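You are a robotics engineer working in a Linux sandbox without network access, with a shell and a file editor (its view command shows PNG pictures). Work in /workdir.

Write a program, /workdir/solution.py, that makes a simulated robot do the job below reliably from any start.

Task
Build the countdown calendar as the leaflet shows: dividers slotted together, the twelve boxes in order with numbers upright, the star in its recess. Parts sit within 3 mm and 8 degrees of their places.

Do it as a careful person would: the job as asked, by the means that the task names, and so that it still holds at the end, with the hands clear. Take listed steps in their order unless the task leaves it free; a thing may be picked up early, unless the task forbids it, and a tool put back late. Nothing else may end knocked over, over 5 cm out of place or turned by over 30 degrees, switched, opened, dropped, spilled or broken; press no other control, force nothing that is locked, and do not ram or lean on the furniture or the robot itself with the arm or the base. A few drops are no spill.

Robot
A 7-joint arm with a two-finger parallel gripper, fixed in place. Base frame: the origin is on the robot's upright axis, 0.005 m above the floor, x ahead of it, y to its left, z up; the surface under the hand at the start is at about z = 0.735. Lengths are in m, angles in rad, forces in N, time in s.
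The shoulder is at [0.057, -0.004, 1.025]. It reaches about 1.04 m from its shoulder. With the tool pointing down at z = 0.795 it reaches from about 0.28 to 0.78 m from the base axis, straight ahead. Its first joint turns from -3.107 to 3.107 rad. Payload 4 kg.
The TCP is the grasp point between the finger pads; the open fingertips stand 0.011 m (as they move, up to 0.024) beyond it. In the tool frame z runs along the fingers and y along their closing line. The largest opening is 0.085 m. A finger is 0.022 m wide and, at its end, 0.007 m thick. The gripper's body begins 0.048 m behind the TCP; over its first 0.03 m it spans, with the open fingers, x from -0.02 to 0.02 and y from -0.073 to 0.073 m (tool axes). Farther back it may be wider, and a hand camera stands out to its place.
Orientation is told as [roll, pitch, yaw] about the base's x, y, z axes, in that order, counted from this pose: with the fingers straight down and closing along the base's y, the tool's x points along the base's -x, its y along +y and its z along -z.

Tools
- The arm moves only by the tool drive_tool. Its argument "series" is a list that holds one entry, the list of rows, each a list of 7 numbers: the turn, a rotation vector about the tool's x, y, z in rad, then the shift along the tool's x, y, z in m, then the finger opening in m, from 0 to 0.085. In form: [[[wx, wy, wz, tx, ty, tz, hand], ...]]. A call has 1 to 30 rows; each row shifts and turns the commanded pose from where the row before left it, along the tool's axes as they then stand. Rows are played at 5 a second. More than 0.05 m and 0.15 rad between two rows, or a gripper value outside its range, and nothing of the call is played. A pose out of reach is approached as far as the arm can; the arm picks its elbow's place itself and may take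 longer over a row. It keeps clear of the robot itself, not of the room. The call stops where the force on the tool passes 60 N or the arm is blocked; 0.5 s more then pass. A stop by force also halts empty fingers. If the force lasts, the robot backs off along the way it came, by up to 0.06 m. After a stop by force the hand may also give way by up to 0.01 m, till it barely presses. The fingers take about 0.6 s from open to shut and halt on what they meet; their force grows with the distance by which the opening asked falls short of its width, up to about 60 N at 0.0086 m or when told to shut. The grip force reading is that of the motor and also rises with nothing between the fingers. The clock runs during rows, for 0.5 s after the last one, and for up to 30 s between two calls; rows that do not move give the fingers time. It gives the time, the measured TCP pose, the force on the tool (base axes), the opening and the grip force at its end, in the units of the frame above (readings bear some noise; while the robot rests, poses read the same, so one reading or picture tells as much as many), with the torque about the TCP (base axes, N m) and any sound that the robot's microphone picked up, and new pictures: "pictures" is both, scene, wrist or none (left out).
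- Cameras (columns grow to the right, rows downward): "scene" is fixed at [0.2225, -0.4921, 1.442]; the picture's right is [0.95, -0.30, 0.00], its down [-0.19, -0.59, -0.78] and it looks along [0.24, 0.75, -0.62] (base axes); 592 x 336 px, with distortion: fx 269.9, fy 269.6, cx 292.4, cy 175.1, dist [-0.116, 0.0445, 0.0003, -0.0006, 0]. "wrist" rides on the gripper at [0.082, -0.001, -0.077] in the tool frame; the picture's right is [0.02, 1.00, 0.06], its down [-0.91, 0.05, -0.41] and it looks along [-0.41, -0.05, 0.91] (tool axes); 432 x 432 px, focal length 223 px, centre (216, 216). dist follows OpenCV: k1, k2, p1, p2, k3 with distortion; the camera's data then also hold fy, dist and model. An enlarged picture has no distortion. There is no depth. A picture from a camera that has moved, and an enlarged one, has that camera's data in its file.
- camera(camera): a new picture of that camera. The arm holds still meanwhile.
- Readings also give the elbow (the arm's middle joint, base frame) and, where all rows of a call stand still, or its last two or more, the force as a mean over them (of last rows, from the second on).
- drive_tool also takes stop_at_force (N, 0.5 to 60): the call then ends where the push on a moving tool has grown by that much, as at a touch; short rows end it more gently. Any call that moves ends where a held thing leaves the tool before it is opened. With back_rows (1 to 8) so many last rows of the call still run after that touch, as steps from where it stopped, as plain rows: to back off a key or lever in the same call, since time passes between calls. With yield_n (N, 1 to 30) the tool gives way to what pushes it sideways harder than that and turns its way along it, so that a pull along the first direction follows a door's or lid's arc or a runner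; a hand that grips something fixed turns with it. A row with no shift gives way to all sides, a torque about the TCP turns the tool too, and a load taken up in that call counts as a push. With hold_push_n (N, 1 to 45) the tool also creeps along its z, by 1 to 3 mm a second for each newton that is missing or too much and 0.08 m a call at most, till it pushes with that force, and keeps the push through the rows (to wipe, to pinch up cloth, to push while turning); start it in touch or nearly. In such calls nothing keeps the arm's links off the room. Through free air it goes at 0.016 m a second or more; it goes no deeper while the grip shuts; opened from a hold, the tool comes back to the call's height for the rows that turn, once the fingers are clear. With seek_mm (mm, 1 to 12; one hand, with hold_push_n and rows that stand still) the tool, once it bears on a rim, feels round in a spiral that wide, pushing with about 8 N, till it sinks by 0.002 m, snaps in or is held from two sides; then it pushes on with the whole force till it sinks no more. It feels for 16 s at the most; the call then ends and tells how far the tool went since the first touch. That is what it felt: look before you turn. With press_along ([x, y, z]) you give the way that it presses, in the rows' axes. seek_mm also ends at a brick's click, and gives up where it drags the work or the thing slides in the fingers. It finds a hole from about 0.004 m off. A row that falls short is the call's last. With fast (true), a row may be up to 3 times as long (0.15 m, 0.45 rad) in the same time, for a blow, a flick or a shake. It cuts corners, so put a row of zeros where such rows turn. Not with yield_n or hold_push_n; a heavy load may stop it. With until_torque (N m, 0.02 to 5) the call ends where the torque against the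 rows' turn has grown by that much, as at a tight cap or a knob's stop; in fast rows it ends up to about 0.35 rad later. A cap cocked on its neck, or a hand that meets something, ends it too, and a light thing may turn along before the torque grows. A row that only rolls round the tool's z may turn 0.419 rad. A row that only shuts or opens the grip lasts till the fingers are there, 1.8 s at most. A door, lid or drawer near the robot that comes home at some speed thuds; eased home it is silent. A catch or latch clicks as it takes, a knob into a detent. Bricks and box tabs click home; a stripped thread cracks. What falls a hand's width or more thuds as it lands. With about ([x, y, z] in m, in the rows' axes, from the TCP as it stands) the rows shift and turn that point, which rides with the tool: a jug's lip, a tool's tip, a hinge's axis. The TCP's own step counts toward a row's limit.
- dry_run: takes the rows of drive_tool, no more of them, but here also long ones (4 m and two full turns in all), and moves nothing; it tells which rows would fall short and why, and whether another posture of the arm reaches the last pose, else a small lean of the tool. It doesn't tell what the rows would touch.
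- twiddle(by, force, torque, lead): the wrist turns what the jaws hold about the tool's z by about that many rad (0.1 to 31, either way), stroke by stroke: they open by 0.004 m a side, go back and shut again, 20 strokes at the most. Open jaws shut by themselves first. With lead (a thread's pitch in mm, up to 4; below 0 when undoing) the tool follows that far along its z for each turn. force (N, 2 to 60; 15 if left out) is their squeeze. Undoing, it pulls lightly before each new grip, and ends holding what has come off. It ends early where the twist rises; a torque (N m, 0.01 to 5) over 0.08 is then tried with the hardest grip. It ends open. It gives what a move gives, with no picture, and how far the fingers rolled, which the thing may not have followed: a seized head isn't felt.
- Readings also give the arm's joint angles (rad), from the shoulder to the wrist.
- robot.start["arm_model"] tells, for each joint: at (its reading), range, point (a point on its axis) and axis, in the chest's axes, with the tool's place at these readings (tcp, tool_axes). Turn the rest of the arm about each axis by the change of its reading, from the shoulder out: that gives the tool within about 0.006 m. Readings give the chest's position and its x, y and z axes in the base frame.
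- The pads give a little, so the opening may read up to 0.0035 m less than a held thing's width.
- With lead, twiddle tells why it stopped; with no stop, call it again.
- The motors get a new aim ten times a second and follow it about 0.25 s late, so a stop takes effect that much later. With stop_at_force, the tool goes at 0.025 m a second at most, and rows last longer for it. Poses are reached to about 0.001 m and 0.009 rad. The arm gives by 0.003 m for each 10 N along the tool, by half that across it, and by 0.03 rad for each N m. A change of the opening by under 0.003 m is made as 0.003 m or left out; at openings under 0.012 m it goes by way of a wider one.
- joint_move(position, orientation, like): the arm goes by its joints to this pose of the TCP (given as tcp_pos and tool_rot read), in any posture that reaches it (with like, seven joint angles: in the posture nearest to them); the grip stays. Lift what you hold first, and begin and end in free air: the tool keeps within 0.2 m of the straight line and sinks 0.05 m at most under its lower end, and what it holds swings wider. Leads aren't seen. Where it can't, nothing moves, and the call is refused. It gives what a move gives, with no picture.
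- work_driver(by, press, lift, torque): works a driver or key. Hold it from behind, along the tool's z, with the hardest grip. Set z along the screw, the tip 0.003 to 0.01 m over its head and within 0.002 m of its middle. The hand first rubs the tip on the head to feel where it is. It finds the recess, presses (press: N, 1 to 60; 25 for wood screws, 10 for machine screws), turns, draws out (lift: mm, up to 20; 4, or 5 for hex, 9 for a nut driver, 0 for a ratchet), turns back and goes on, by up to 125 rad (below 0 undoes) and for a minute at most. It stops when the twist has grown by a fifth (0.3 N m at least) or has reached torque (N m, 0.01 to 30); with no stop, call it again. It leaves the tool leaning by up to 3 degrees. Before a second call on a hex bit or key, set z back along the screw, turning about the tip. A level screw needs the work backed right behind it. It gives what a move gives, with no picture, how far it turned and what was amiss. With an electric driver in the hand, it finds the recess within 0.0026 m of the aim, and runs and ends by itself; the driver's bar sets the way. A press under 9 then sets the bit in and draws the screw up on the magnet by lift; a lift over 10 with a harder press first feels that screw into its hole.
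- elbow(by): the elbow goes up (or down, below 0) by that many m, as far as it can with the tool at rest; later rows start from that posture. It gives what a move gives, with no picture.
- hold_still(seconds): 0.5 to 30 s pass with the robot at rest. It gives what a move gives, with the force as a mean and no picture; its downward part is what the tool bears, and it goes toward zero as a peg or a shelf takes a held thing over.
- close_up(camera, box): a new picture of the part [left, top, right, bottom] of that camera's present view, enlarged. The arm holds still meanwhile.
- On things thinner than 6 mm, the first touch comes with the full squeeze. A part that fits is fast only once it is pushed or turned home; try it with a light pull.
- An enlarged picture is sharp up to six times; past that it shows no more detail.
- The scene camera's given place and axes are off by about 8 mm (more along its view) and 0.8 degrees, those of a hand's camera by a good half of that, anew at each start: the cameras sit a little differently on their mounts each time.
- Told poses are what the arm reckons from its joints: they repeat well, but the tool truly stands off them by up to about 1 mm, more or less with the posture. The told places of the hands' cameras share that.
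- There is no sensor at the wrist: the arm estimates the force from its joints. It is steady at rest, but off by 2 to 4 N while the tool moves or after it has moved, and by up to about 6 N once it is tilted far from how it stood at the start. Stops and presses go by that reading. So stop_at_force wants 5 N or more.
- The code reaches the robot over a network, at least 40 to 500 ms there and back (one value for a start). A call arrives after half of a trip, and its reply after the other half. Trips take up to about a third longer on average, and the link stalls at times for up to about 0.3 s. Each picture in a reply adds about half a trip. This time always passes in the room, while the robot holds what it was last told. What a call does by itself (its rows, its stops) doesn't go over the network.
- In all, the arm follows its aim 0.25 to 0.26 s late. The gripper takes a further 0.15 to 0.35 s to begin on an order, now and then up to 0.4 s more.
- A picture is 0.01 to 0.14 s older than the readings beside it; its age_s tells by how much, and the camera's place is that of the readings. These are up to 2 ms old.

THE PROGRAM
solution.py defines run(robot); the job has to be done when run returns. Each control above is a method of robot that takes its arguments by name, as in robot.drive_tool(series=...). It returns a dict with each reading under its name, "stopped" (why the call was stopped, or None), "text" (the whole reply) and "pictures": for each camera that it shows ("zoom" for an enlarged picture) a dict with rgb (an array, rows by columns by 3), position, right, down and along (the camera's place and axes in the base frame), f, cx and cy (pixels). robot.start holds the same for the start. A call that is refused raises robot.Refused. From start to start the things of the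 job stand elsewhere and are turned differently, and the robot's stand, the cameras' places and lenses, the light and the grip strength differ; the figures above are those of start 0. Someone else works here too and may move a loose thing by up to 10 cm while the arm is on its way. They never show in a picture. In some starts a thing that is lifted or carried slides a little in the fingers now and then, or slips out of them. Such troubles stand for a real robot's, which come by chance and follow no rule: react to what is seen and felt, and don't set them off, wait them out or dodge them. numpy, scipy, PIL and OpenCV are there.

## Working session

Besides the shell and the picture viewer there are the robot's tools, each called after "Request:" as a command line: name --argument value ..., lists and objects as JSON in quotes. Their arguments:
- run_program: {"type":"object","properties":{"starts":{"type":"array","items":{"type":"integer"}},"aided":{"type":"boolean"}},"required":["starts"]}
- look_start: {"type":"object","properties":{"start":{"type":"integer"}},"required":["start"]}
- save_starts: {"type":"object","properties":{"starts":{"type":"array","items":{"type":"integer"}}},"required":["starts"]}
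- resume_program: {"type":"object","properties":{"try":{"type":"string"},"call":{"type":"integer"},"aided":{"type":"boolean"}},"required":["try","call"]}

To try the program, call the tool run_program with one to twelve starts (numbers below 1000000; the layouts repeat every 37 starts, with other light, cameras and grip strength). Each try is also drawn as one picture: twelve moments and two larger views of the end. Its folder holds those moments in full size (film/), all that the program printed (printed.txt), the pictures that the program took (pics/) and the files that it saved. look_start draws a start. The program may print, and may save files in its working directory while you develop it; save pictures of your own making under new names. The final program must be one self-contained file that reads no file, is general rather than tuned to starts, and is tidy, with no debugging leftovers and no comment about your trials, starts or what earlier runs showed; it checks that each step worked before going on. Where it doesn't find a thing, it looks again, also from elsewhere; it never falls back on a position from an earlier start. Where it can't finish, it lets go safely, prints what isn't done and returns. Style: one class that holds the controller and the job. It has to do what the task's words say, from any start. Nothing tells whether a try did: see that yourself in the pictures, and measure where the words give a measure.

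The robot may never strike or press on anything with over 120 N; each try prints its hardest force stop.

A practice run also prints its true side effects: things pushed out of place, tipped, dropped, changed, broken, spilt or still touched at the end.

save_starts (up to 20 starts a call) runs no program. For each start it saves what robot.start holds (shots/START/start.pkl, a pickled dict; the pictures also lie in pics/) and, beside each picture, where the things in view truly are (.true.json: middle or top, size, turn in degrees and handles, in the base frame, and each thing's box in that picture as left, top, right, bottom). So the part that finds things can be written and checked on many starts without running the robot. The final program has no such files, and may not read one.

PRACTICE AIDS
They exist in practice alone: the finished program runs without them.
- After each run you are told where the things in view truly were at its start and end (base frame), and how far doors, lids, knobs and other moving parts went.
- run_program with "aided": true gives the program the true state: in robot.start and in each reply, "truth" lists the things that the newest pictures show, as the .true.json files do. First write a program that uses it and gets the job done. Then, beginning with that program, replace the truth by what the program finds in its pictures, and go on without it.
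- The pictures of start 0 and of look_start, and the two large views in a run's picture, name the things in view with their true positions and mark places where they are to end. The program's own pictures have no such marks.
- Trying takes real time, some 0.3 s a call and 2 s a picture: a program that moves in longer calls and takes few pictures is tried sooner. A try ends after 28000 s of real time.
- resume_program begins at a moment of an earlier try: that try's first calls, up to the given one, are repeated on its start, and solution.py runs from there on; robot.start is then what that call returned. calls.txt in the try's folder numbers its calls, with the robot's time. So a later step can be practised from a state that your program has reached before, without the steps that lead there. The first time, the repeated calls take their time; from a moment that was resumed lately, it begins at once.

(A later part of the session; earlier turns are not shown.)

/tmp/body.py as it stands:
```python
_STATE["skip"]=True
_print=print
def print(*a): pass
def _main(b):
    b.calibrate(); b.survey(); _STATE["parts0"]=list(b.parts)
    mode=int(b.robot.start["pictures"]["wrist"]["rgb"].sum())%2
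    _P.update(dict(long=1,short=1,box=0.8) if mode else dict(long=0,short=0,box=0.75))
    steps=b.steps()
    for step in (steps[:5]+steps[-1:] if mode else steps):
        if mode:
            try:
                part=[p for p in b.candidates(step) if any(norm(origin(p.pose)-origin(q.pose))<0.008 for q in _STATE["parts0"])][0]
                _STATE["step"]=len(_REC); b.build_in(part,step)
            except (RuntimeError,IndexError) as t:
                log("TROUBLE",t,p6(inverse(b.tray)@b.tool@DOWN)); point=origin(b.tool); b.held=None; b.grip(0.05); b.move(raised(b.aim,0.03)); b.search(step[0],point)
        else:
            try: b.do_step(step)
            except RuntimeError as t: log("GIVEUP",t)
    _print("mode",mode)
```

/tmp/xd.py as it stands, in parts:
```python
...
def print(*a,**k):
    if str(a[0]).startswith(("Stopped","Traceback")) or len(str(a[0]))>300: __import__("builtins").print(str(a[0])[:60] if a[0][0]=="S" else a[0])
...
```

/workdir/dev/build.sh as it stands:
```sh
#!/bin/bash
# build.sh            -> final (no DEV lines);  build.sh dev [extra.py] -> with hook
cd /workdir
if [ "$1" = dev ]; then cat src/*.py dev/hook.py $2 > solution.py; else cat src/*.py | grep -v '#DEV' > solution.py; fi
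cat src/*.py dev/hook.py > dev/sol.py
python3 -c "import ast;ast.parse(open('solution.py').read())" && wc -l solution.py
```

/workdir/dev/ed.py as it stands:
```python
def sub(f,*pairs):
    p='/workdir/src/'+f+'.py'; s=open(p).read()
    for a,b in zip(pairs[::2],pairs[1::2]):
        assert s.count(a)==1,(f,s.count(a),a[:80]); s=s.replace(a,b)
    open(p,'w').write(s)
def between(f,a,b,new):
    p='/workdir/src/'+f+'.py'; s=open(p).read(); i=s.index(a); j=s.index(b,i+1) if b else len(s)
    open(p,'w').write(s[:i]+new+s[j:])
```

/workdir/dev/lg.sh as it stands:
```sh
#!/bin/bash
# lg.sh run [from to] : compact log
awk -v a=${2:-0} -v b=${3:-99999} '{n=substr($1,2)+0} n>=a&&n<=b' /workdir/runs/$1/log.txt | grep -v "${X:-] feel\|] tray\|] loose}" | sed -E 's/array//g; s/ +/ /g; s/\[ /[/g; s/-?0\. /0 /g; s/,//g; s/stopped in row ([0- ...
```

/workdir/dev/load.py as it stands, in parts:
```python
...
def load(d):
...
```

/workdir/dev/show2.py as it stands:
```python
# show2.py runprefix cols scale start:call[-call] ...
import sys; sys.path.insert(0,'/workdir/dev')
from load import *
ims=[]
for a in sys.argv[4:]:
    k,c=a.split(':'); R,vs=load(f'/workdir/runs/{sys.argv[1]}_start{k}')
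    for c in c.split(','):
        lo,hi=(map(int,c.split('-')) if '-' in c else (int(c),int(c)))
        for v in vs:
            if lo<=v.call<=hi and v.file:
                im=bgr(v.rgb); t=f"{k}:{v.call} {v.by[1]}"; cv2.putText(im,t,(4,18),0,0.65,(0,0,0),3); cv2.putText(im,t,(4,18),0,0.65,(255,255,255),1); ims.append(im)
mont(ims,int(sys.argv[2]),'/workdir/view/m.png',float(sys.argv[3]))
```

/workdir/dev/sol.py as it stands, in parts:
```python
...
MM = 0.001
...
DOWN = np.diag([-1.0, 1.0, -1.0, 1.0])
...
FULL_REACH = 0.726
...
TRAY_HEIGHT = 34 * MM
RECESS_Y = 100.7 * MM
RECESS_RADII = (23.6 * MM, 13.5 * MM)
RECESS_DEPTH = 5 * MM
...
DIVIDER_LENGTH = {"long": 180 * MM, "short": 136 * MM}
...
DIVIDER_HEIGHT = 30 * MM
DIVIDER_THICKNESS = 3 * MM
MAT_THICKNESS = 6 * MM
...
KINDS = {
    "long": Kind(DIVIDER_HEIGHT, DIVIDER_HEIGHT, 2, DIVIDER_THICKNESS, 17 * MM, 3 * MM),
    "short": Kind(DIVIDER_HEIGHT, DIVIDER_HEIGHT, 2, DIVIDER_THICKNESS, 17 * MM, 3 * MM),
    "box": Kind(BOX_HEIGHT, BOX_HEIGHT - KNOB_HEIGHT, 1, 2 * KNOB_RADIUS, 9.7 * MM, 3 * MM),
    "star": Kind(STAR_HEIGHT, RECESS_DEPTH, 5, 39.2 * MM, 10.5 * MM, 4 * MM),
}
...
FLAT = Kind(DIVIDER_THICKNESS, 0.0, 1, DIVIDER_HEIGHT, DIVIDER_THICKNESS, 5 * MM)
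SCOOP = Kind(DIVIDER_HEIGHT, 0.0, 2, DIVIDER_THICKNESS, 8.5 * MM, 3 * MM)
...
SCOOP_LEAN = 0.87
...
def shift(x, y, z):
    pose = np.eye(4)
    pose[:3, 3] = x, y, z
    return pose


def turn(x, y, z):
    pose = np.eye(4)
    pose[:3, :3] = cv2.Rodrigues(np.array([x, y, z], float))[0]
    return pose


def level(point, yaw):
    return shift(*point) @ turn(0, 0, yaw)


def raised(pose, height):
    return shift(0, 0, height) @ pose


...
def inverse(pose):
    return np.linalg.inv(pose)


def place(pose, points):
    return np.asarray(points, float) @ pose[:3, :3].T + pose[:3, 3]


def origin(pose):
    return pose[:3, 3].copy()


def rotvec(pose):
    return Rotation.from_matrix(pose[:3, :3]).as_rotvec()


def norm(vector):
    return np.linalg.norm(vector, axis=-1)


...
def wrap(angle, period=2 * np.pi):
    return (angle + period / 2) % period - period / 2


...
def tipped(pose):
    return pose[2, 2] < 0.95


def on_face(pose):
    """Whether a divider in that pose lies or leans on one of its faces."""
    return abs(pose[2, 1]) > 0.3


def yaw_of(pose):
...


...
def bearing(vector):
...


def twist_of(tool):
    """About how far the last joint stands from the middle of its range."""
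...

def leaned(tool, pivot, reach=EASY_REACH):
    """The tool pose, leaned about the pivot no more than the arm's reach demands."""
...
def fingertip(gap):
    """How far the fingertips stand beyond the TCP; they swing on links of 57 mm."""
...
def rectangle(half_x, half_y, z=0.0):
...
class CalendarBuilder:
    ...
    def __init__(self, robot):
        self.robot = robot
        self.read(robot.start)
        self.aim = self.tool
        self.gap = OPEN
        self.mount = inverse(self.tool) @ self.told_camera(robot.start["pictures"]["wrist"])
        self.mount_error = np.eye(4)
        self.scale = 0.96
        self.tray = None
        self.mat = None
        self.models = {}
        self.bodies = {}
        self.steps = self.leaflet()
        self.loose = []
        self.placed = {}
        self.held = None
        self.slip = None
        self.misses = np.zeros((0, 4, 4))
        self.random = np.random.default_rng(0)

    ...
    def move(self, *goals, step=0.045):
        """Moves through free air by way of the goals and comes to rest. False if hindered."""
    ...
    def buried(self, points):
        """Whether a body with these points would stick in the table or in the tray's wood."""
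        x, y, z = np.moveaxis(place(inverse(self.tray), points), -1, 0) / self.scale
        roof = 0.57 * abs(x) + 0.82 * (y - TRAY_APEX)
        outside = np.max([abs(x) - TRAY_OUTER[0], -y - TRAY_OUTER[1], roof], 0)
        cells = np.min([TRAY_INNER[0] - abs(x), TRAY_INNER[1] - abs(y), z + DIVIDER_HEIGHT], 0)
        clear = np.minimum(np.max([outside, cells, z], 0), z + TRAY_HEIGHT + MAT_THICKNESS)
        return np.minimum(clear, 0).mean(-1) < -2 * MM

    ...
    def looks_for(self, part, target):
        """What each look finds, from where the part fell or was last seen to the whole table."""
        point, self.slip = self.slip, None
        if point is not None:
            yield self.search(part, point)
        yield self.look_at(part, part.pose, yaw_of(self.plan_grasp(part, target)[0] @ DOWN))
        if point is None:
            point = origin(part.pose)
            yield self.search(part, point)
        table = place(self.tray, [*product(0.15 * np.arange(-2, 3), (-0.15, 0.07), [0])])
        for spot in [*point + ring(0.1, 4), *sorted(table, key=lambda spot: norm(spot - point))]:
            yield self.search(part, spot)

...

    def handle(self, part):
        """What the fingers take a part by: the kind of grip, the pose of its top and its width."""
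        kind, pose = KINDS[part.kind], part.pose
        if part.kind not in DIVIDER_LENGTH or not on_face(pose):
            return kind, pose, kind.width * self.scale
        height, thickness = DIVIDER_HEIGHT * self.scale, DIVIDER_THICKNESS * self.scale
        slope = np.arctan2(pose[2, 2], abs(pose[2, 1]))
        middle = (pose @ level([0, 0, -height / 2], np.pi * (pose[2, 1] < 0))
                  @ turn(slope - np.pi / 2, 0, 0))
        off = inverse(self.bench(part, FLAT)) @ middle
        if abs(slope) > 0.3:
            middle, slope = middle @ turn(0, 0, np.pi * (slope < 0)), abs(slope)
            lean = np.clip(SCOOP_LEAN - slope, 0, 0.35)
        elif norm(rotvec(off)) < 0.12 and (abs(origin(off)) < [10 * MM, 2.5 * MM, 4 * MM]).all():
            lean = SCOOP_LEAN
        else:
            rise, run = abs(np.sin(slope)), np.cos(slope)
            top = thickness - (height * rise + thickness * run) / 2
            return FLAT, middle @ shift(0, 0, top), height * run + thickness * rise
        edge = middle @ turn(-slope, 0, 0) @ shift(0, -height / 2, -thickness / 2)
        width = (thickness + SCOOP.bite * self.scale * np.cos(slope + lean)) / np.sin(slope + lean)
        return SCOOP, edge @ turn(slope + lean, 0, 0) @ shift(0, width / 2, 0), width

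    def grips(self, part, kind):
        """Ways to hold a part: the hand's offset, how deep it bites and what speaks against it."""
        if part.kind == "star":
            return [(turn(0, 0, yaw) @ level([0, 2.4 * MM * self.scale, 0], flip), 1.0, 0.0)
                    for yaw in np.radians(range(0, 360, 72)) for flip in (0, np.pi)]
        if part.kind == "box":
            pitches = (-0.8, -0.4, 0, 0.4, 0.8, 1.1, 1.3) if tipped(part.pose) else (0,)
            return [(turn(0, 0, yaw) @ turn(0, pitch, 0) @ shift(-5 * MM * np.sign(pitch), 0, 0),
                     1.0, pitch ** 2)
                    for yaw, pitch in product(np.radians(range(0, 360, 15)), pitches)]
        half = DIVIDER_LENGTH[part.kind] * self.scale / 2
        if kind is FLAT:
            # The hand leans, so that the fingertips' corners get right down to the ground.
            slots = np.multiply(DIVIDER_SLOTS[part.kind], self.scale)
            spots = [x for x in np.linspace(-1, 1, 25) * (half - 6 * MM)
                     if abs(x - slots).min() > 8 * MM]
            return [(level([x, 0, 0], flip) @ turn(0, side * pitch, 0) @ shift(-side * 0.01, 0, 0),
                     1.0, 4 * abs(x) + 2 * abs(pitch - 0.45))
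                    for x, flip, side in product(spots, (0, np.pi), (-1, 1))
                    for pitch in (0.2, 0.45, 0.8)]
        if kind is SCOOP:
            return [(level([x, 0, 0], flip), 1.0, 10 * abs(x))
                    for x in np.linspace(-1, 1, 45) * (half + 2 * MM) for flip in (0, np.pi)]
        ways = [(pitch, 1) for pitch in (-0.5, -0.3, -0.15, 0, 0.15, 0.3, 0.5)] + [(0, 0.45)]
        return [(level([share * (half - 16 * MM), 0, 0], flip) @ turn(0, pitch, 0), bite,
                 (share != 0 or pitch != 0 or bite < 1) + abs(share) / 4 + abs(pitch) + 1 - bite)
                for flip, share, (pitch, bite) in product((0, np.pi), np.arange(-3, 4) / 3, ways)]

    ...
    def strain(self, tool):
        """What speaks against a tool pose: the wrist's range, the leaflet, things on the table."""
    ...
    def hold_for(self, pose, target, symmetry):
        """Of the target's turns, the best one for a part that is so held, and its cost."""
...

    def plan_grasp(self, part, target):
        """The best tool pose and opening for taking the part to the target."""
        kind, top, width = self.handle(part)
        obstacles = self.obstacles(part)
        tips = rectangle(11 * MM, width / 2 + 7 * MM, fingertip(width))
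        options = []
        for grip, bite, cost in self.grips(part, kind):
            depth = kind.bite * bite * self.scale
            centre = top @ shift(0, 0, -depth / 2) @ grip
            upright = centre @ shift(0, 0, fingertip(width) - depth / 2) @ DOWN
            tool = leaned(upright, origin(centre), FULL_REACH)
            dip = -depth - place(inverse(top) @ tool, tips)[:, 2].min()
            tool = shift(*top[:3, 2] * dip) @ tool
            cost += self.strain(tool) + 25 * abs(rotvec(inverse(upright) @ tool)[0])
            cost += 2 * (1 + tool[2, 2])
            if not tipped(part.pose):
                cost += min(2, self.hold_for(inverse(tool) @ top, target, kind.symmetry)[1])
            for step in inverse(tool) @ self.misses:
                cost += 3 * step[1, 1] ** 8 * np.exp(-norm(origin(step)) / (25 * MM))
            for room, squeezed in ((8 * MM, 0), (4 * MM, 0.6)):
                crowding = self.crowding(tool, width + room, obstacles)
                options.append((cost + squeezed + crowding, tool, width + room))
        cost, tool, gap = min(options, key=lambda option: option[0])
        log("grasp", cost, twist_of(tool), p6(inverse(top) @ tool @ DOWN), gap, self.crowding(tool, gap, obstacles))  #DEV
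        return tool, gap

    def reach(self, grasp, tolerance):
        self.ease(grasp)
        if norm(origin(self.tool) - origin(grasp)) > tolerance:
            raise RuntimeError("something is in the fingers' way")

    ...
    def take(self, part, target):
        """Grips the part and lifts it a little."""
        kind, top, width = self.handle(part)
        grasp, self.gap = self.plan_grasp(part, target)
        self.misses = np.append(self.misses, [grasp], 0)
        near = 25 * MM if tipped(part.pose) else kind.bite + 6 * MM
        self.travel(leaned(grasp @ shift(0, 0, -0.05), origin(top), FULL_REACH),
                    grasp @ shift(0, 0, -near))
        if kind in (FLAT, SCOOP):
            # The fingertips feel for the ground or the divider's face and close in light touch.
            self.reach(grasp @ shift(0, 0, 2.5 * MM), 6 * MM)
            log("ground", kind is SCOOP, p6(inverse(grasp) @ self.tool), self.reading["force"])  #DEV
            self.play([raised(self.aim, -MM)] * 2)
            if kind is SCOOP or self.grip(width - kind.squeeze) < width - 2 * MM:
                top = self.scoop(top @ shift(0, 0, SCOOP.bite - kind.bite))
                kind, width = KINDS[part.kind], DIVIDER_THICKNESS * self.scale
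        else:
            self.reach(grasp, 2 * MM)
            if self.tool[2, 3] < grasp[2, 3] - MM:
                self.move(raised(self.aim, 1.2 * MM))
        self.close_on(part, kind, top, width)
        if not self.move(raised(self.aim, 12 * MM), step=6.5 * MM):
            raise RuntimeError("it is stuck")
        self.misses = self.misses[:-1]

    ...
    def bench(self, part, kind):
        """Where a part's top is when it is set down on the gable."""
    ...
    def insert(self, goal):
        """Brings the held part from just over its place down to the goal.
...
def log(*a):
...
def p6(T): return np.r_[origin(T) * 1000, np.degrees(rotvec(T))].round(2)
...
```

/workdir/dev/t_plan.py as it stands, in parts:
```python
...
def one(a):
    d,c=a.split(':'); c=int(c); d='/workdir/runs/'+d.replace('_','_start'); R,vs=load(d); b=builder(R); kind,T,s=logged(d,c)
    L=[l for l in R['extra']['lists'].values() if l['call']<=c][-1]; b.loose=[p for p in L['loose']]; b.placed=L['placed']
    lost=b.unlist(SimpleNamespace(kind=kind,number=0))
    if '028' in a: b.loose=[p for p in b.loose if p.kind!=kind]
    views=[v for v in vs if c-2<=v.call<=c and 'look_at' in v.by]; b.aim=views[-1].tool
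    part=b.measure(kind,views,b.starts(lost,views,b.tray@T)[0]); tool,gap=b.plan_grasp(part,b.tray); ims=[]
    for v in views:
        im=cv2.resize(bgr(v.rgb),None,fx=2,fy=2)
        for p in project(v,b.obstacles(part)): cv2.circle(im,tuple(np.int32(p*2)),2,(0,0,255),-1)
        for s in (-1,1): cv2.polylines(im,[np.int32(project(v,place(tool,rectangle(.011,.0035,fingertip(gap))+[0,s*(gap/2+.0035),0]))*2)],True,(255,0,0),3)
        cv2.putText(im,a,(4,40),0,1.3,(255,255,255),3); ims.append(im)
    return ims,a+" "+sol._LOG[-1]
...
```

```bash
cd /workdir && cat > dev/tr.sh <<'EOF'
#!/bin/bash
# tr.sh run : only the steps with trouble
X='] feel\|] loose\|] hold\|] sunk\|] tray\|] rate\|] calib\|] inspect' /workdir/dev/lg.sh $1 $2 $3 | cut -c1-${W:-140} | awk '/DROP|TROUBLE|set down|None/{if(!p)print h; p=1} /=====/{p=0; h=$0} p'
EOF
chmod +x dev/tr.sh; dev/tr.sh 031_start132 | head -90; echo; dev/tr.sh 031_start123 | grep -v "^ " | head -50
```

```text
[61] ===== long 0
[71] set down [0.33 -0.08 -0.08 -0.23 0.56 -0.22] [1.3 1.8 1.1] [1.257 1.339 0.126 0.319 0.372 1.566 1.278]
[74] gripped -0.07796 49.9 [-0.4 0.0 -0.3] [-0.7 -0.63 5.99 0.71 0.34 -179.98]
[76] STOP stopped in row 4: the held thing left the tool; the commanded pose is now the measured one [1.7 0.5 -0.1] 0
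[76] TROUBLE it slipped out of the fingers [1.01 4.4 79.09 0.92 1.2 0.06]
[84] fallen 0.8716 [0.39 34.61 1.62 -3.4 -124.98 127.82]
[90] look long (0 0.95 ([-0.2 0.2 0  0.1 2.9 179.3]) ([0.6 34.6 1.5 90.6 -2.  -1.9]))
[90] grasp 0.5515 1.366 [13.41 0 22.79 0 -25.78 0 ] 0.03781 0.1094
[93] ground False [-0.45 -0.24 0.62 0.17 -0.06 -0.13] [0.8 1.3 0.8]
[96] gripped -0.3095 22.7 [1.1 1.7 2.7] [13.59 0.26 23.33 0.12 -25.84 0.05]
[99] set down [0.27 0.82 -0.43 0.1 -0.06 -0.16] [1.4 1.8 0.2] [1.134 1.311 0.066 0.405 0.384 1.503 1.375]
[101] grasp 7.38 -1.555 [0 0 15.56 0 0 180 ] 0.01901 2.624
[107] look long (0 0.95 ([-0.3 -0.3 -0.4 0.7 -0.1 -0.1]) ([-0.3 55.2 1.2 90.7 0  -0.2]))
[107] grasp 7.928 -1.558 [0 0 15.56 0 0 180 ] 0.01924 3.119
[109] ground True [-0.31 0.21 2.29 0.06 -0.01 -0.09] [0.3 2.6 -1.1]
[111] pinched [-0.9 4.8 11.8] 0.0031
[113] gripped -0.07796 49.4 [-0.8 2.0 -0.3] [-0.44 -1.26 12.82 -0.01 0.09 -179.91]
[122] grasp 0.4875 -1.561 [0 0 6.95 0 0 180 ] 0.01098 0
[126] look long (0 0.92 ([-0.7 -0.3 -0.5 0.1 0  0 ]) ([-0.7 -22.1 -0.5 0.1 0  0 ]))
[147] ===== short 0
[157] set down [-0.36 -0.11 0.12 0.39 -0.36 -0.07] [1.1 1.3 0.4] [1.307 1.328 0.426 0.356 0.084 1.525 -1.82]
[160] gripped -0.07796 49.6 [0.3 0.1 -0.6] [0.67 -0.03 5.94 0.44 0.3 179.85]
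[169] grasp 0.001226 0.07831 [0 0 6.95 0 0 180 ] 0.01098 0
[173] look short (0 0.88 ([0.4 -0.6 0.2 0.1 0.1 -0.1]) ([44.3 0.4 0.2 0  0.2 89.9]))
[173] ===== short 0
[177] look short None
[183] fallen 0.8379 [225.17 122.35 -20.71 -65.72 -0.39 -0.07]
[189] look short (0 0.99 ([0.1 0.1 -0.2 -0.5 -0.8 -179.5]) ([225.3 122.2 -20.9 -0.3 -98.2 -150.6]))
[189] grasp 13.12 -1.392 [65.06 9.28 19.91 -28.11 5.24 -1.78] 0.0211 0
[191] ground True [-0.16 0.48 2.42 0.16 0.03 0.18] [0.9 0.6 -0.1]
[193] pinched [-0.9 1.2 4.3] 0
[194] STOP stopped in row 5: the held thing left the tool; the commanded pose is now the measured one [0.9 0.2 -0.3] 0
[195] gripped -2.978 42.8 [0.9 0.3 -0.5] [64.91 7.86 16.84 -28.28 5.34 -1.97]
[195] TROUBLE the fingers missed it [160.51 114.85 12.09 -7.9 -12.26 178.54]
[197] grasp 13.66 -1.337 [8.98 9.78 20.18 -29.93 7.42 -2.57] 0.0211 0
[203] look short (0 0.73 ([0.6 2.7 -3.8 -0.8 5.2 179.8]) ([224.7 117.6 -20  -62.9 0.6 -0.2]))
[203] grasp 13.45 -1.342 [8.87 9.64 19.85 -29.42 7.11 -2.4 ] 0.0199 0
[206] ground True [0.07 -0.62 1.61 0 0.12 0.01] [0.5 1.4 0.8]
[208] pinched [1.1 1.4 1.6] 0
[209] STOP stopped in row 3: the held thing left the tool; the commanded pose is now the measured one [-0.1 0.8 -0.2] 0
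[210] gripped -2.978 40.1 [-0.2 0.9 -0.5] [8.59 8.32 18.77 -29.42 7.23 -2.44]
[210] TROUBLE the fingers missed it [215.97 111.16 9.89 -11.12 -14.54 177.4 ]
[212] grasp 14.7 -1.307 [-28.48 9.99 20 -30.74 8.69 -2.97] 0.0199 0
[218] look short (0 0.7 ([0.1 1.4 -0.5 0.1 -1.2 -179.4]) ([224.7 117.9 -21.5 -1.2 -94.8 -152.6]))
[218] grasp 14.74 -1.299 [-25.26 9.98 20.1 -30.7 8.91 -2.78] 0.02016 0
[221] ground True [0.18 0.08 0.65 -0.12 -0.1 -0.04] [0.7 1.0 -0.2]
[223] pinched [1.8 0.7 1.7] 0
[224] STOP stopped in row 4: the held thing left the tool; the commanded pose is now the measured one [0.6 0.8 -2.4] 0
[225] gripped -2.978 42.3 [0.9 0.9 -1.6] [-25.51 9.63 19.89 -30.57 8.94 -2.74]
[225] TROUBLE the fingers missed it [250.93 110.54 9.39 -13.01 -16.4 177.42]
[227] grasp 15.19 -1.358 [36.99 9.37 19.84 -28.47 6.32 -1.86] 0.02016 0
[233] look short (0 0.69 ([0.3 0.3 0.2 -0.1 0.4 -0.7]) ([224.5 117.9 -21.1 0.1 94.8 152.9]))
[233] grasp 15.16 -1.378 [46.27 9.24 19.73 -28.01 5.65 -2.06] 0.02014 0
[236] ground True [0.34 0.35 1.48 0.03 0.13 -0.05] [0.8 0.8 0.4]
[238] pinched [1.6 1.3 1.6] 0
[239] STOP stopped in row 4: the held thing left the tool; the commanded pose is now the measured one [1.3 1.2 -0.7] 0
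[240] gripped -2.978 44.2 [1.3 1.2 -0.9] [46.03 8.73 18.46 -28.15 5.79 -2.03]
[240] TROUBLE the fingers missed it [178.68 111.26 9.29 -9.07 -12.22 178.37]
[242] grasp 15.88 -1.278 [-59.52 10.31 20.17 -32.02 10.19 -3.71] 0.02014 0
[248] look short (0 0.72 ([-0.4 0.3 -0.2 0.4 -0.4 0.4]) ([224.8 117.6 -20.9 -1.  -95.4 -152.6]))
[248] grasp 15.9 -1.268 [-65.69 10.44 20.24 -32.48 10.69 -3.57] 0.02029 0
[251] ground True [0.44 0.08 0.96 -0.05 0.11 -0.03] [0.2 1.0 0.8]
[253] pinched [0.1 0.6 2.6] 0
[254] STOP stopped in row 3: the held thing left the tool; the commanded pose is now the measured one [0.7 1.4 -1.8] 0
[255] gripped -2.978 40.5 [0.8 1.4 -1.9] [-65.51 9.79 19.99 -32.48 10.81 -3.57]
[255] TROUBLE the fingers missed it [291.23 109.25 9.19 -16.44 -19.3 176.26]
[257] grasp 16.63 -1.398 [71.26 9.13 19.68 -27.6 4.93 -1.51] 0.02029 0
[263] look short (0 0.65 ([0  -0.9 0.1 -1.  -0.1 0.6]) ([224.9 118.2 -21.6 -1.6 -93.9 -153. ]))
[263] grasp 16.66 -1.39 [71.32 9.12 19.65 -27.57 5.15 -1.31] 0.01995 0
[265] ground True [-0.03 0 2.78 0.08 0.06 -0.18] [0.4 0.7 -1.0]
[267] pinched [-1.4 -0.2 1.9] 0
[269] gripped -2.978 42.8 [0.4 0.6 -1.2] [70.94 7.69 16.72 -27.63 5.24 -1.37]
[269] TROUBLE the fingers missed it [154.04 112.07 18.59 -6.62 -11.87 178.95]
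[271] grasp 17.45 -1.319 [-0.36 9.75 19.97 -29.82 7.92 -2.27] 0.01995 0
[277] look short (0 0.64 ([-0.3 0.4 0.3 0  0.2 179.5]) ([225.1 118.2 -21.2 -63.  0.8 0 ]))
[277] grasp 17.47 -1.352 [24.48 9.52 19.81 -28.97 6.65 -2.06] 0.01991 0
[280] ground True [0.03 0.14 1.55 -0.05 -0.01 0.24] [0.8 0.2 -0.1]
[282] pinched [0.0 0.4 2.3] 0
[283] STOP stopped in row 4: the held thing left the tool; the commanded pose is now the measured one [1.7 -0.2 -1.0] 0
[284] gripped -2.978 44.3 [1.5 0.4 -1.0] [24.22 9.07 18.65 -29.05 6.58 -2.29]
[284] TROUBLE the fingers missed it [200.7 111.78 10.59 -9.5 -13.99 177.66]
[286] grasp 17.88 -1.287 [-43.95 10.24 20.08 -31.65 9.65 -3.12] 0.01991 0
[292] look short (0 0.66 ([0.1 -0.2 -0.1 0.2 0.2 -179.5]) ([225.3 118.1 -21.  -1.4 -93.6 -153.2]))
[292] grasp 17.83 -1.278 [-43.87 10.21 20.11 -31.57 9.93 -3.01] 0.01987 0
[295] ground True [0.02 -0.84 0.26 0.18 -0.09 -0.11] [0.5 0.3 -0.8]
[297] pinched [0.9 0.8 1.7] 0
[298] STOP stopped in row 3: the held thing left the tool; the commanded pose is now the measured one [-0.3 -0.9 -1.4] 0
[299] gripped -2.978 40.6 [-0.5 -0.7 -1.1] [-43.81 9.23 20.06 -31.68 9.88 -2.87]
[299] TROUBLE the fingers missed it [269.67 111.23 9.99 -14.12 -18.24 177.26]
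[301] grasp 18.98 -1.31 [-9.67 9.87 19.99 -30.28 8.38 -2.47] 0.01987 0

[59] ===== long 0
[69] set down [-0.29 -0.53 -0.15 -0.23 0 -0.2 ] [0.5 1.2 0.6] [0.721 1.08 0.3 0.81 -0.276 1.279 1.754]
[72] gripped -0.1459 43.9 [1.7 -0.5 0.5] [0.2 0.78 7.51 0.45 0.36 -179.68]
[81] grasp 0.4636 1.523 [0 0 7.69 0 0 180 ] 0.01085 0
[85] look long (0 0.88 ([0.3 0.9 0.2 0  0  0 ]) ([-0.3 -21.8 0.2 0.1 -0.1 180 ]))
[153] ===== box 1
[159] DROP box 1 15 25
[161] TROUBLE it slipped out of the fingers [46.74 6.88 74.57 0.01 -0.22 -64.01]
[171] look box None
[171] fallen 0.339 [124.76 35.91 -25.22 110.27 104.72 16.09]
[177] look box None
[177] fallen 0.3139 [101.3 59.43 27.18 -34.36 -18.32 -6.05]
[183] look box None
[183] fallen 0.3902 [42.35 -0.82 11.72 -44.46 -47.24 80.67]
[189] look box (1 0.71 ([0.4 -0.4 -0.5 -1.9 1.9 -179.3]) ([43.  -0.4 11.8 45.3 -44.8 -82.2]))
[189] grasp 0.8992 1.471 [0 10.31 15.29 -35.82 35.82 84.73] 0.02877 0
[192] gripped 0.02522 10.7 [0.3 0.9 1.4] [0.22 10.58 15.54 -35.85 35.7 84.62]
[197] set down [0.4 0.12 0.48 -0.06 -0.44 -0.15] [1.7 1.6 3.3] [0.557 0.778 0.058 1.801 -2.068 0.382 2.396]
[199] grasp 0.3708 -1.289 [0 0 14.63 0 0 0 ] 0.02877 0
[201] look box (1 0.98 ([1.6 0.9 0  0  0  -0.7]) ([40.4 78.2 39.8 0  0  -165.7]))
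[201] grasp 0.3745 -1.303 [0 0 14.63 0 0 0 ] 0.02877 0
[204] gripped -0.3748 11.6 [1.1 0.5 0.1] [0.13 -0.18 15.22 0 0.17 0.22]
[206] KEY out of reach approached as far as the arm can row 14 (row 14: joint 7 at its end (1 is at the shoulder); short by 0.003 m and 0.07
[206] SHORT [-62.48 41.74 73.07 0 0.17 0.22] [-23.59 55.59 74.77 0.15 0.26 -61.94] [0.428 1.388 -1.642 0.813 -1.655 -1.742 3.06]
[207] KEY out of reach approached as far as the arm can row 1 (row 1: joint 7 at its end (1 is at the shoulder); short by 0.005 m and 0.122 
[207] SHORT [-62.48 41.74 73.07 0 0.17 0.22] [-24.19 55.17 75.07 0.15 0.26 -61.94] [0.435 1.435 -1.772 0.819 -1.532 -1.805 3.053]
[208] KEY out of reach approached as far as the arm can row 1 (row 1: joint 7 at its end (1 is at the shoulder); short by 0.005 m and 0.14 r
[208] SHORT [-62.48 41.74 73.07 0 0.17 0.22] [-23.52 54.89 74.87 0.15 0.26 -61.94] [0.435 1.433 -1.772 0.819 -1.534 -1.805 3.053]
[208] TROUBLE the arm doesn't get to where it should [-23.52 54.89 74.87 0.15 0.26 -61.94]
[211] set down [-0.74 -0.05 -0.3 0.11 0.32 0.07] [0.4 1.3 -0.4] [0.396 1.459 -1.763 0.682 -1.489 -1.775 3.012]
[214] grasp 0.067 -0.5033 [0 0 14.63 0 0 -45. ] 0.02877 0
[216] look box (1 0.98 ([-0.6 -0.2 0  0  0  0 ]) ([41.4 79.9 39.8 0  0  -75. ]))
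[216] grasp 0.06714 -0.5047 [0 0 14.63 0 0 -45. ] 0.02877 0
[219] gripped 0.02522 9.1 [0.6 1.1 0.7] [-0.81 0.4 15.32 -0.21 -0.04 -44.87]
[221] KEY out of reach approached as far as the arm can row 10 (row 10: joint 7 at its end (1 is at the shoulder); short by 0.01 m and 0.122
[221] SHORT [-63.21 42.34 73.17 -0.04 -0.11 -44.87] [-42.8 48.78 74.57 0.15 -0.22 -59.31] [0.461 1.433 -1.768 0.834 -1.538 -1.812 3.056]
[222] KEY out of reach approached as far as the arm can row 1 (row 1: joint 7 at its end (1 is at the shoulder); short by 0.011 m and 0.122 
[222] SHORT [-63.21 42.34 73.17 -0.04 -0.11 -44.87] [-42.5 48.67 73.27 0.01 -0.22 -59.54] [0.456 1.424 -1.735 0.836 -1.569 -1.794 3.053]
[223] KEY out of reach approached as far as the arm can row 1 (row 1: joint 7 at its end (1 is at the shoulder); short by 0.011 m and 0.122 
[223] SHORT [-63.21 42.34 73.17 -0.04 -0.11 -44.87] [-41.88 48.17 73.57 0.05 -0.16 -59.02] [0.454 1.424 -1.737 0.841 -1.569 -1.794 3.06]
[223] TROUBLE the arm doesn't get to where it should [-41.88 48.17 73.57 0.05 -0.16 -59.02]
[226] set down [-0.05 0.18 0 0.21 0.13 0.08] [1.0 0.6 0.9] [0.396 1.438 -1.696 0.667 -1.559 -1.751 3.018]
[229] grasp 0.00732 -0.2415 [0 0 14.63 0 0 -75. ] 0.02877 0
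[231] look box (1 0.94 ([-0.2 0.1 0  0  0  0.1]) ([41.6 79.6 39.8 0  0  -29.9]))
[231] grasp 0.007242 -0.2399 [0 0 14.63 0 0 -75. ] 0.02877 0
[234] gripped 0.02522 10.3 [-0.3 0.7 0.4] [0.15 0.31 14.72 0.07 -0.21 -75.02]
[243] grasp 0.00302 0.1229 [0 0 14.63 0 0 -75. ] 0.02877 0
[245] look box (1 0.98 ([-0.3 0.4 0.4 0.1 0.4 0.3]) ([-62.9 42.1 11.8 0.1 0.4 0.3]))
[245] ===== box 2
RuntimeError: the arm doesn't get to where it should
```

```bash
cd /workdir && dev/tr.sh 031_start143 | grep -v "] grasp" | head -70; cat dev/mkres.py
```

```text
[60] ===== long 0
[70] set down [0.02 -0.23 0.33 0 -0.11 0.12] [0.7 0.8 2.8] [0.977 1.241 0.682 0.62 -0.923 1.539 -1.112]
[73] gripped -0.1602 37.8 [1.1 0.6 -0.2] [-0.44 -0.08 7.19 0.11 0.11 -0.11]
[87] look long (0 0.9 ([-0.3 -1.4 -0.2 0  0  0.2]) ([0.3 -19.5 -0.2 0  0.1 -179.8]))
[134] ===== short 0
[144] set down [0.36 0.03 0.08 -0.11 0 0.05] [-0.3 0.4 3.2] [1.421 1.253 0.979 0.707 -0.768 1.44 -1.405]
[147] gripped -0.1602 37.4 [-0.9 1.1 -0.1] [0.15 0.19 7.19 0 -0.63 179.89]
[161] look short (0 0.89 ([0.4 0.4 0.4 0  -0.1 0 ]) ([-0.4 0.4 0.4 0  0  90 ]))
[161] ===== box 1
[167] DROP box 1 0 17
[169] TROUBLE it slipped out of the fingers [-30.15 -105.55 76.9 0 0 -27.75]
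[179] look box (1 0.95 ([-0.1 -0.5 0  0  0  0.2]) ([-26.2 -127.1 7.6 0  0  138.8]))
[182] gripped -0.1793 11.8 [-0.4 0.2 0.8] [0.76 0 14.47 0.11 0.19 -150.02]
[193] look box (1 0.98 ([0.4 0.9 0.1 0.2 0.1 0 ]) ([-62.5 42.8 11.5 0.2 0.1 0 ]))
[225] ===== box 4
[231] DROP box 4 2 15
[233] TROUBLE it slipped out of the fingers [-220.85 -84.76 76.2 0 0 -104.45]
[243] look box (4 0.98 ([0.7 -0.1 0  0  0  -0.1]) ([-262.1 -104.2 7.6 0  0  -102.7]))
[246] gripped -0.1793 11.8 [0.6 1.7 1.3] [-0.1 0.2 14.77 0.03 0.11 -29.97]
[257] look box (4 0.99 ([-0.4 -0.7 0.3 0.2 0  -0.4]) ([62.6 41.3 11.7 0.2 0  -0.4]))
[323] ===== box 9
[329] DROP box 9 15 18
[331] TROUBLE it slipped out of the fingers [-49.18 -43.13 72.1 -0.09 0.14 -23.18]
[339] fallen 0.4937 [-11.45 -52.58 -9.6 156.46 -42.46 36.69]
[345] look box (9 0.73 ([-0.2 -0.2 -0.8 1.8 0  179.2]) ([-28.9 -35.5 34.8 -14.2 -26.9 -30.4]))
[348] gripped -0.1793 10.6 [-0.2 0.9 0.8] [1.98 -1.49 16.79 5.82 22.51 -29.54]
[352] set down [0.01 0.11 0.01 0.09 -0.16 0.07] [3.1 0.2 3.4] [0.859 0.873 -0.122 1.337 -0.093 0.557 0.433]
[356] look box (9 0.99 ([-0.5 -0.2 0  0  0  -0.2]) ([41.4 80  40  0  0  -45.2]))
[359] gripped -0.1793 12.6 [-0.1 -0.1 2.7] [0.11 0.23 14.45 0.04 -0.16 -60.19]
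[370] look box (9 0.98 ([-0.6 0.5 0.1 0.1 0  0.4]) ([-63.5 -41.4 11.5 0.1 0  0.4]))
[370] ===== box 10
[376] DROP box 10 2 17
[378] TROUBLE it slipped out of the fingers [63.86 -113.94 77. -0.16 -0.04 -60.14]
[388] look box (10 0.97 ([0.3 -1.1 -2.8 -0.6 -0.6 0.1]) ([67.3 -122.4 7.6 0  0  114.5]))
[391] gripped -0.1793 11.4 [1.4 0.4 1.0] [-0.11 0.68 14.97 -0.15 -0.04 -149.86]
[402] look box (10 0.97 ([0.9 0.7 0.4 0.3 -0.2 0.2]) ([-20.1 -41.2 11.8 0.3 -0.2 0.2]))
[434] ===== star 0
[440] DROP star 0 7 10
[442] TROUBLE it slipped out of the fingers [2.39 94.85 78.2 3.34 4.61 -71.67]
[452] look star (0 0.92 ([-0.5 -0.8 0  0  0  -0.1]) ([104.  134.4 -15.2 0  0  21.5]))
[455] gripped 0.327 20.1 [-0.8 0.8 1.9] [-3.57 -0.47 13.95 5.33 2.54 -108.11]
[472] look star None
[480] look star (0 0.74 ([0.5 1.5 -2.1 0.9 2.  -1.2]) ([0.4 96.7 13.6 -0.7 3.4 -1. ]))
[484] ===== star 0
[486] look star None
[494] look star (0 0.74 ([0.3 1.4 -1.8 0.7 2.3 -1.2]) ([0.4 96.9 13.8 -0.9 3.5 -1.1]))
[494] real time 728.5 cpu 54.13
# mkres.py rundir call [body.py] -> builds solution.py for resume_program at that call (state restored from the run's files)
import sys,pickle,base64,re,os; sys.path.insert(0,'/workdir/dev')
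os.system('/workdir/dev/build.sh dev >/dev/null')
from load import *
d=sys.argv[1]; call=int(sys.argv[2]); R=pickle.load(open(d+'/rec.pkl','rb')); b=builder(R)
opts=dict(a.split('=') for a in sys.argv[3:] if '=' in a); body=[a for a in sys.argv[3:] if '=' not in a]
if 'lists' in R['extra']:
    L=[l for l in R['extra']['lists'].values() if l['call']<=call][-1]
else:
    n=int(opts['step']); b.loose=surveyed(d)
    for i in range(n):
        p=b.unlist(b.steps[i]); p.pose=b.tray@b.steps[i].spot; b.placed[i]=p
    L=dict(loose=b.loose,placed=b.placed,tray=b.tray)
blob=base64.b64encode(pickle.dumps(dict(R['state'],**L))).decode()
open('/tmp/x.py','w').write(f'''
import base64
_OLD=_pk.loads(base64.b64decode("{blob}"))
_STATE.update({ {k:eval(v) for k,v in opts.items()} })
_STATE["until"]=len(_OLD["placed"])+_STATE.get("n",1)
_init=CalendarBuilder.__init__
def _i(self,robot):
    robot.start=dict(robot.start); robot.start["pictures"]=robot.r.camera(camera="wrist")["pictures"]; _init(self,robot)
    self.__dict__.update(_OLD); self.models={{k:edge_model(k,self.scale) for k in ("tray","long","short","box","star")}}; self.steps=self.leaflet(); self.bodies={{k:edge_model(k,self.scale,True) for k in KINDS}}
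    self.gap=robot.start["finger_gap"].__round__(3)
    if _STATE.get("slip",1): self.slip=origin(self.tool)
CalendarBuilder.__init__=_i
def _main(b): b.build()
'''+"".join(open(f).read() for f in body))
os.system('/workdir/dev/build.sh dev /tmp/x.py')
```

```bash
cd /workdir && X='] loose' dev/lg.sh 031_start143 452 494 | cut -c1-130; python3 dev/show2.py 031 4 0.5 143:457-460,472,480,484
```

```text
[452] look star (0 0.92 ([-0.5 -0.8 0  0  0  -0.1]) ([104.  134.4 -15.2 0  0  21.5]))
[452] grasp 1.131 0.1778 [-2.92 -0.68 13.85 5.41 2.62 -107.92] 0.04537 0
[455] gripped 0.327 20.1 [-0.8 0.8 1.9] [-3.57 -0.47 13.95 5.33 2.54 -108.11]
[458] hold 0.9302 40 [-0.5521 0.0238 -0.0018] [-0.0555 0.3007 0.2556] [-0.2066 2.9902 14.0331]
[459] tray 0.8922 91 [0.42 -0.4 -0.27 -0.01 0.02 -0.01]
[461] feel 0 0 [-0.1427 0.4074 1.4293] [-0.2 -0.1 2.9] [0.1 -0.05 0.05]
[462] feel 0 1.3 [-0.8135 -0.7061 1.5293] [-1.4 -0.7 2.9] [0.07 0.0 0.03]
[463] feel -1 0.8 [0.3097 -0.7113 1.4293] [-0.5 -1.3 3.0] [0.07 -0.01 0.04]
[464] feel -1.3 -0.3 [0.6922 -0.4988 1.1293] [1.8 0.9 2.1] [0.01 0.05 -0.01]
[465] feel -0.6 -1.2 [0.5449 0.2196 0.9293] [3.3 1.8 2.3] [-0.05 0.06 0.02]
[466] feel 0.6 -1.2 [-0.7214 0.1017 0.8293] [1.8 1.9 1.9] [0.0 0.15 -0.04]
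[467] feel 1.3 -0.3 [-0.179 0.1092 0.0293] [0.0 -0.3 -0.4] [0.14 0.0 0.06]
[468] sunk [0.5573 -1.2926 0.1963] [-0.2 -0.8 0.8]
[470] grasp 0.09055 0.2981 [2.18 0.71 12.56 0 0 -72. ] 0.04537 0
[472] look star None
[480] look star (0 0.74 ([0.5 1.5 -2.1 0.9 2.  -1.2]) ([0.4 96.7 13.6 -0.7 3.4 -1. ]))
[482] inspect 1 (np.float32(0.95) ([-0.49 0.42 -0.37 -0.06 0.25 -0.11]))
[482] inspect 2 (np.float32(0.95) ([0.12 1.5  -1.57 0.39 0.12 0.13]))
[482] inspect 3 (np.float32(0.94) ([-1.16 0.49 2.23 -1.17 0.63 -0.04]))
[482] inspect 4 (np.float32(0.96) ([0.9  1.33 -4.08 -0.19 -0.01 0.5 ]))
[482] inspect 5 (np.float32(0.97) ([-0.72 0.62 -0.01 -0.11 -0.34 -0.03]))
[482] inspect 6 (np.float32(0.97) ([-0.39 0.19 0.45 0  0.13 0.13]))
[482] inspect 7 (np.float32(0.96) ([-0.36 0.85 1.41 -1.27 0.23 0.1 ]))
[482] inspect 8 (np.float32(0.95) ([1.67 0.73 -3.56 -0.05 0.13 0.02]))
[482] inspect 9 (np.float32(1.0) ([-0.11 0.62 -1.02 -0.62 -0.32 -0.03]))
[482] inspect 10 (np.float32(0.91) ([-0.39 0.51 0.3  -0.22 -0.32 -0.05]))
[482] inspect 11 (np.float32(0.96) ([0.2  0.29 -1.74 -0.65 0.08 -0.07]))
[482] inspect 12 (np.float32(0.91) ([-2.19 1.85 3.48 0.79 0.7  0.62]))
[482] inspect 0 None
[482] ===== box 12
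[482] grasp 0.00137 0.07844 [0 0 14.58 0 0 -90 ] 0.02888 0
[484] look box (12 0.97 ([-0.7 0.6 0  0  0  0 ]) ([62.1 -41.6 11.5 0.2 0  -0.4]))
[484] ===== star 0
[484] grasp 0.1227 -0.3262 [-2.18 0.71 12.56 0 0 -108. ] 0.04537 0
[486] look star None
[494] look star (0 0.74 ([0.3 1.4 -1.8 0.7 2.3 -1.2]) ([0.4 96.9 13.8 -0.9 3.5 -1.1]))
[494] real time 728.5 cpu 54.13
```

View /workdir/view/m.png

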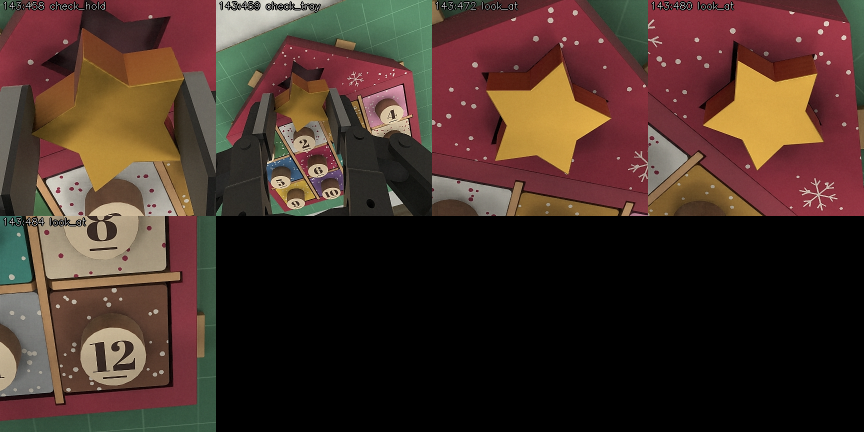

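```bash
cd /workdir && cat > /tmp/e.py <<'EOF'
import sys; sys.path.insert(0,'/workdir/dev')
from ed import *
sub('f_find','''        clear = np.minimum(np.max([outside, cells, z], 0), z + TRAY_HEIGHT + MAT_THICKNESS)
''','''        recess = np.minimum(RECESS_RADII[0] - np.hypot(x, y - RECESS_Y), z + RECESS_DEPTH)
        clear = np.minimum(np.max([outside, cells, recess, z], 0), z + TRAY_HEIGHT + MAT_THICKNESS)
''','self.plan_grasp(part, target)[0] @ DOWN','self.plan_grasp(part, target).tool @ DOWN')
between('g_job','    def handle(self, part):','    def grips',
'''    def handles(self, part):
        """What the fingers can take a part by: the kind of grip, the pose of its top, its width."""
        kind, pose = KINDS[part.kind], part.pose
        if part.kind not in DIVIDER_LENGTH or not on_face(pose):
            return [(kind, pose, kind.width * self.scale)]
        height, thickness = DIVIDER_HEIGHT * self.scale, DIVIDER_THICKNESS * self.scale
        slope = np.arctan2(pose[2, 2], abs(pose[2, 1]))
        rise, run = abs(np.sin(slope)), np.cos(slope)
        middle = (pose @ level([0, 0, -height / 2], np.pi * (pose[2, 1] < 0))
                  @ turn(slope - np.pi / 2, 0, 0))
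        top = middle @ shift(0, 0, thickness - (height * rise + thickness * run) / 2)
        handles = [(FLAT, top, height * run + thickness * rise)]
        off = inverse(self.bench(part, FLAT)) @ middle
        if abs(slope) > 0.3:
            middle, slope = middle @ turn(0, 0, np.pi * (slope < 0)), abs(slope)
            angle = np.clip(SCOOP_LEAN, slope, slope + 0.35)
        elif norm(rotvec(off)) < 0.12 and (abs(origin(off)) < [10 * MM, 2.5 * MM, 4 * MM]).all():
            handles, angle = [], slope + SCOOP_LEAN
        else:
            return handles
        edge = middle @ turn(-slope, 0, 0) @ shift(0, -height / 2, -thickness / 2)
        width = (thickness + SCOOP.bite * self.scale * np.cos(angle)) / np.sin(angle)
        return [*handles, (SCOOP, edge @ turn(angle, 0, 0) @ shift(0, width / 2, 0), width)]

''')
sub('g_job','1.0, 4 * abs(x) + 2 * abs(pitch - 0.45))','1.0, 4 * abs(x) + 2 * abs(pitch - 0.45) + 10 * abs(part.pose[2, 2]))')
between('g_job','    def plan_grasp(self, part, target):','    def reach(',
'''    def grasps(self, part, target, kind, top, width):
        """The ways to take a part to the target by one handle, each with what speaks against it."""
        obstacles = self.obstacles(part)
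        tips = rectangle(11 * MM, width / 2 + 7 * MM, fingertip(width))
        for grip, bite, cost in self.grips(part, kind):
            depth = kind.bite * bite * self.scale
            centre = top @ shift(0, 0, -depth / 2) @ grip
            upright = centre @ shift(0, 0, fingertip(width) - depth / 2) @ DOWN
            tool = leaned(upright, origin(centre), FULL_REACH)
            dip = -depth - place(inverse(top) @ tool, tips)[:, 2].min()
            tool = shift(*top[:3, 2] * dip) @ tool
            cost += self.strain(tool) + 25 * abs(rotvec(inverse(upright) @ tool)[0])
            cost += 2 * (1 + tool[2, 2])
            if not tipped(part.pose):
                cost += min(2, self.hold_for(inverse(tool) @ top, target, kind.symmetry)[1])
            for step in (inverse(tool) @ miss.tool for miss in self.misses if miss.kind is kind):
                cost += 2 + 3 * step[1, 1] ** 8 * np.exp(-norm(origin(step)) / (25 * MM))
            for room, squeezed in ((8 * MM, 0), (4 * MM, 0.6)):
                crowding = self.crowding(tool, width + room, obstacles)
                yield SimpleNamespace(kind=kind, top=top, width=width, tool=tool, gap=width + room,
                                      cost=cost + squeezed + crowding)

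    def plan_grasp(self, part, target):
        grasps = [grasp for handle in self.handles(part)
                  for grasp in self.grasps(part, target, *handle)]
        g = min(grasps, key=lambda grasp: grasp.cost); log("grasp", "F" * (g.kind is FLAT) + "S" * (g.kind is SCOOP), g.cost, twist_of(g.tool), p6(inverse(g.top) @ g.tool @ DOWN), g.gap, self.crowding(g.tool, g.gap, self.obstacles(part)))  #DEV
        return min(grasps, key=lambda grasp: grasp.cost)

''')
between('g_job','        kind, top, width = self.handle(part)\n        grasp, self.gap','        near = 25',
'''        plan = self.plan_grasp(part, target)
        kind, top, width, grasp, self.gap = plan.kind, plan.top, plan.width, plan.tool, plan.gap
        self.misses.append(plan)
''')
sub('g_job','self.misses = self.misses[:-1]','self.misses.pop()','self.misses = np.zeros((0, 4, 4))','self.misses = []')
sub('e_control','self.misses = np.zeros((0, 4, 4))','self.misses = []')
EOF
python3 /tmp/e.py; dev/build.sh; sed -i 's/tool,gap=b.plan_grasp(part,b.tray); ims/g=b.plan_grasp(part,b.tray); tool,gap=g.tool,g.gap; ims/' dev/t_plan.py; python3 dev/t_plan.py 031_132:189 031_132:233 029_86:321 028_86:412 030_93:213
cat > /tmp/b.py <<'EOF'
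def _main(b):
    r=b.robot; print(b.reading["joint angles"], [j["range"] for j in _AM] if 0 else "")
    for h in (0.15,0.25,0.35):
        p=place(b.tray,[0,0,h]); p[:2]*=0.5/norm(p[:2]); goal=level(p,yaw_of(b.tool@DOWN))@DOWN
        b.move(raised(b.aim,0.03),goal); print("at",b.reading["joint angles"],b.reading["elbow"])
        try:
            t=b.reading["clock"]
            o=r.joint_move(position=list(map(float,p)),orientation=[0.0,0.0,float(wrap(bearing(p)-np.pi))],like=[float(bearing(p)),0.6,0,1.3,0,1.2,0])
            print(h,o["clock"]-t,o["text"][:600]); break
        except r.Refused as e: print(h,"refused",e)
EOF
python3 dev/mkres.py runs/031_start123 214 /tmp/b.py; python3 - <<'EOF'
import pickle,glob
s=pickle.load(open(sorted(glob.glob('/workdir/shots/*/start.pkl'))[0],'rb')); print(s['arm_model'])
EOF
```

```text
1621 solution.py
031_132:189 [0] grasp F 7.774 -1.392 [-60.4    2.68  25.52  -7.72  27.41  -1.75] 0.03648 0
031_132:233 [0] grasp F 10.44 -1.243 [68.1   3.69 24.99 -9.76 -8.3   1.22] 0.03482 0
029_86:321 [0] grasp F 3.975 1.543 [ 59.04   0.    23.06  40.16  -0.   175.46] 0.03578 0
028_86:412 [0] grasp S 6.123 -1.423 [ 49.01   4.3   18.35 -12.46   1.86  -0.5 ] 0.01852 0
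030_93:213 [0] grasp S 5.513 -1.417 [ 59.98   3.73  18.21 -10.75   1.62  -0.61] 0.01834 0
1713 solution.py
{'at': [-0.68085, 0.50388, -1.24372, 1.42297, 0.4756, 1.54671, 2.60647], 'range': [[-3.05433, 3.05433], [-2.19911, 2.19911], [-3.05433, 3.05433], [0.03491, 2.53073], [-3.05433, 3.05433], [-2.04204, 2.04204], [-3.05433, 3.05433]], 'point': [[0.06, 0.0, -0.1284], [0.0566, -0.0042, 0.0], [0.1315, -0.0731, 0.1842], [0.2077, -0.1321, 0.3714], [0.3843, -0.0213, 0.3692], [0.4754, 0.0326, 0.3666], [0.4753, 0.0327, 0.1991]], 'axis': [[0.0, 0.0, 1.0], [0.6294, 0.777, 0.0], [-0.3752, 0.3039, -0.8757], [-0.4422, 0.7716, 0.4573], [-0.8611, -0.5079, 0.0245], [-0.5081, 0.8613, -0.0005], [0.0001, 0.0006, 1.0]], 'slides': [False, False, False, False, False, False, False], 'tcp': [0.4753, 0.0326, 0.0571], 'tool_axes': [[-1.0, 0.0022, 0.0001], [0.0022, 1.0, -0.0006], [-0.0001, -0.0006, -1.0]]}
```

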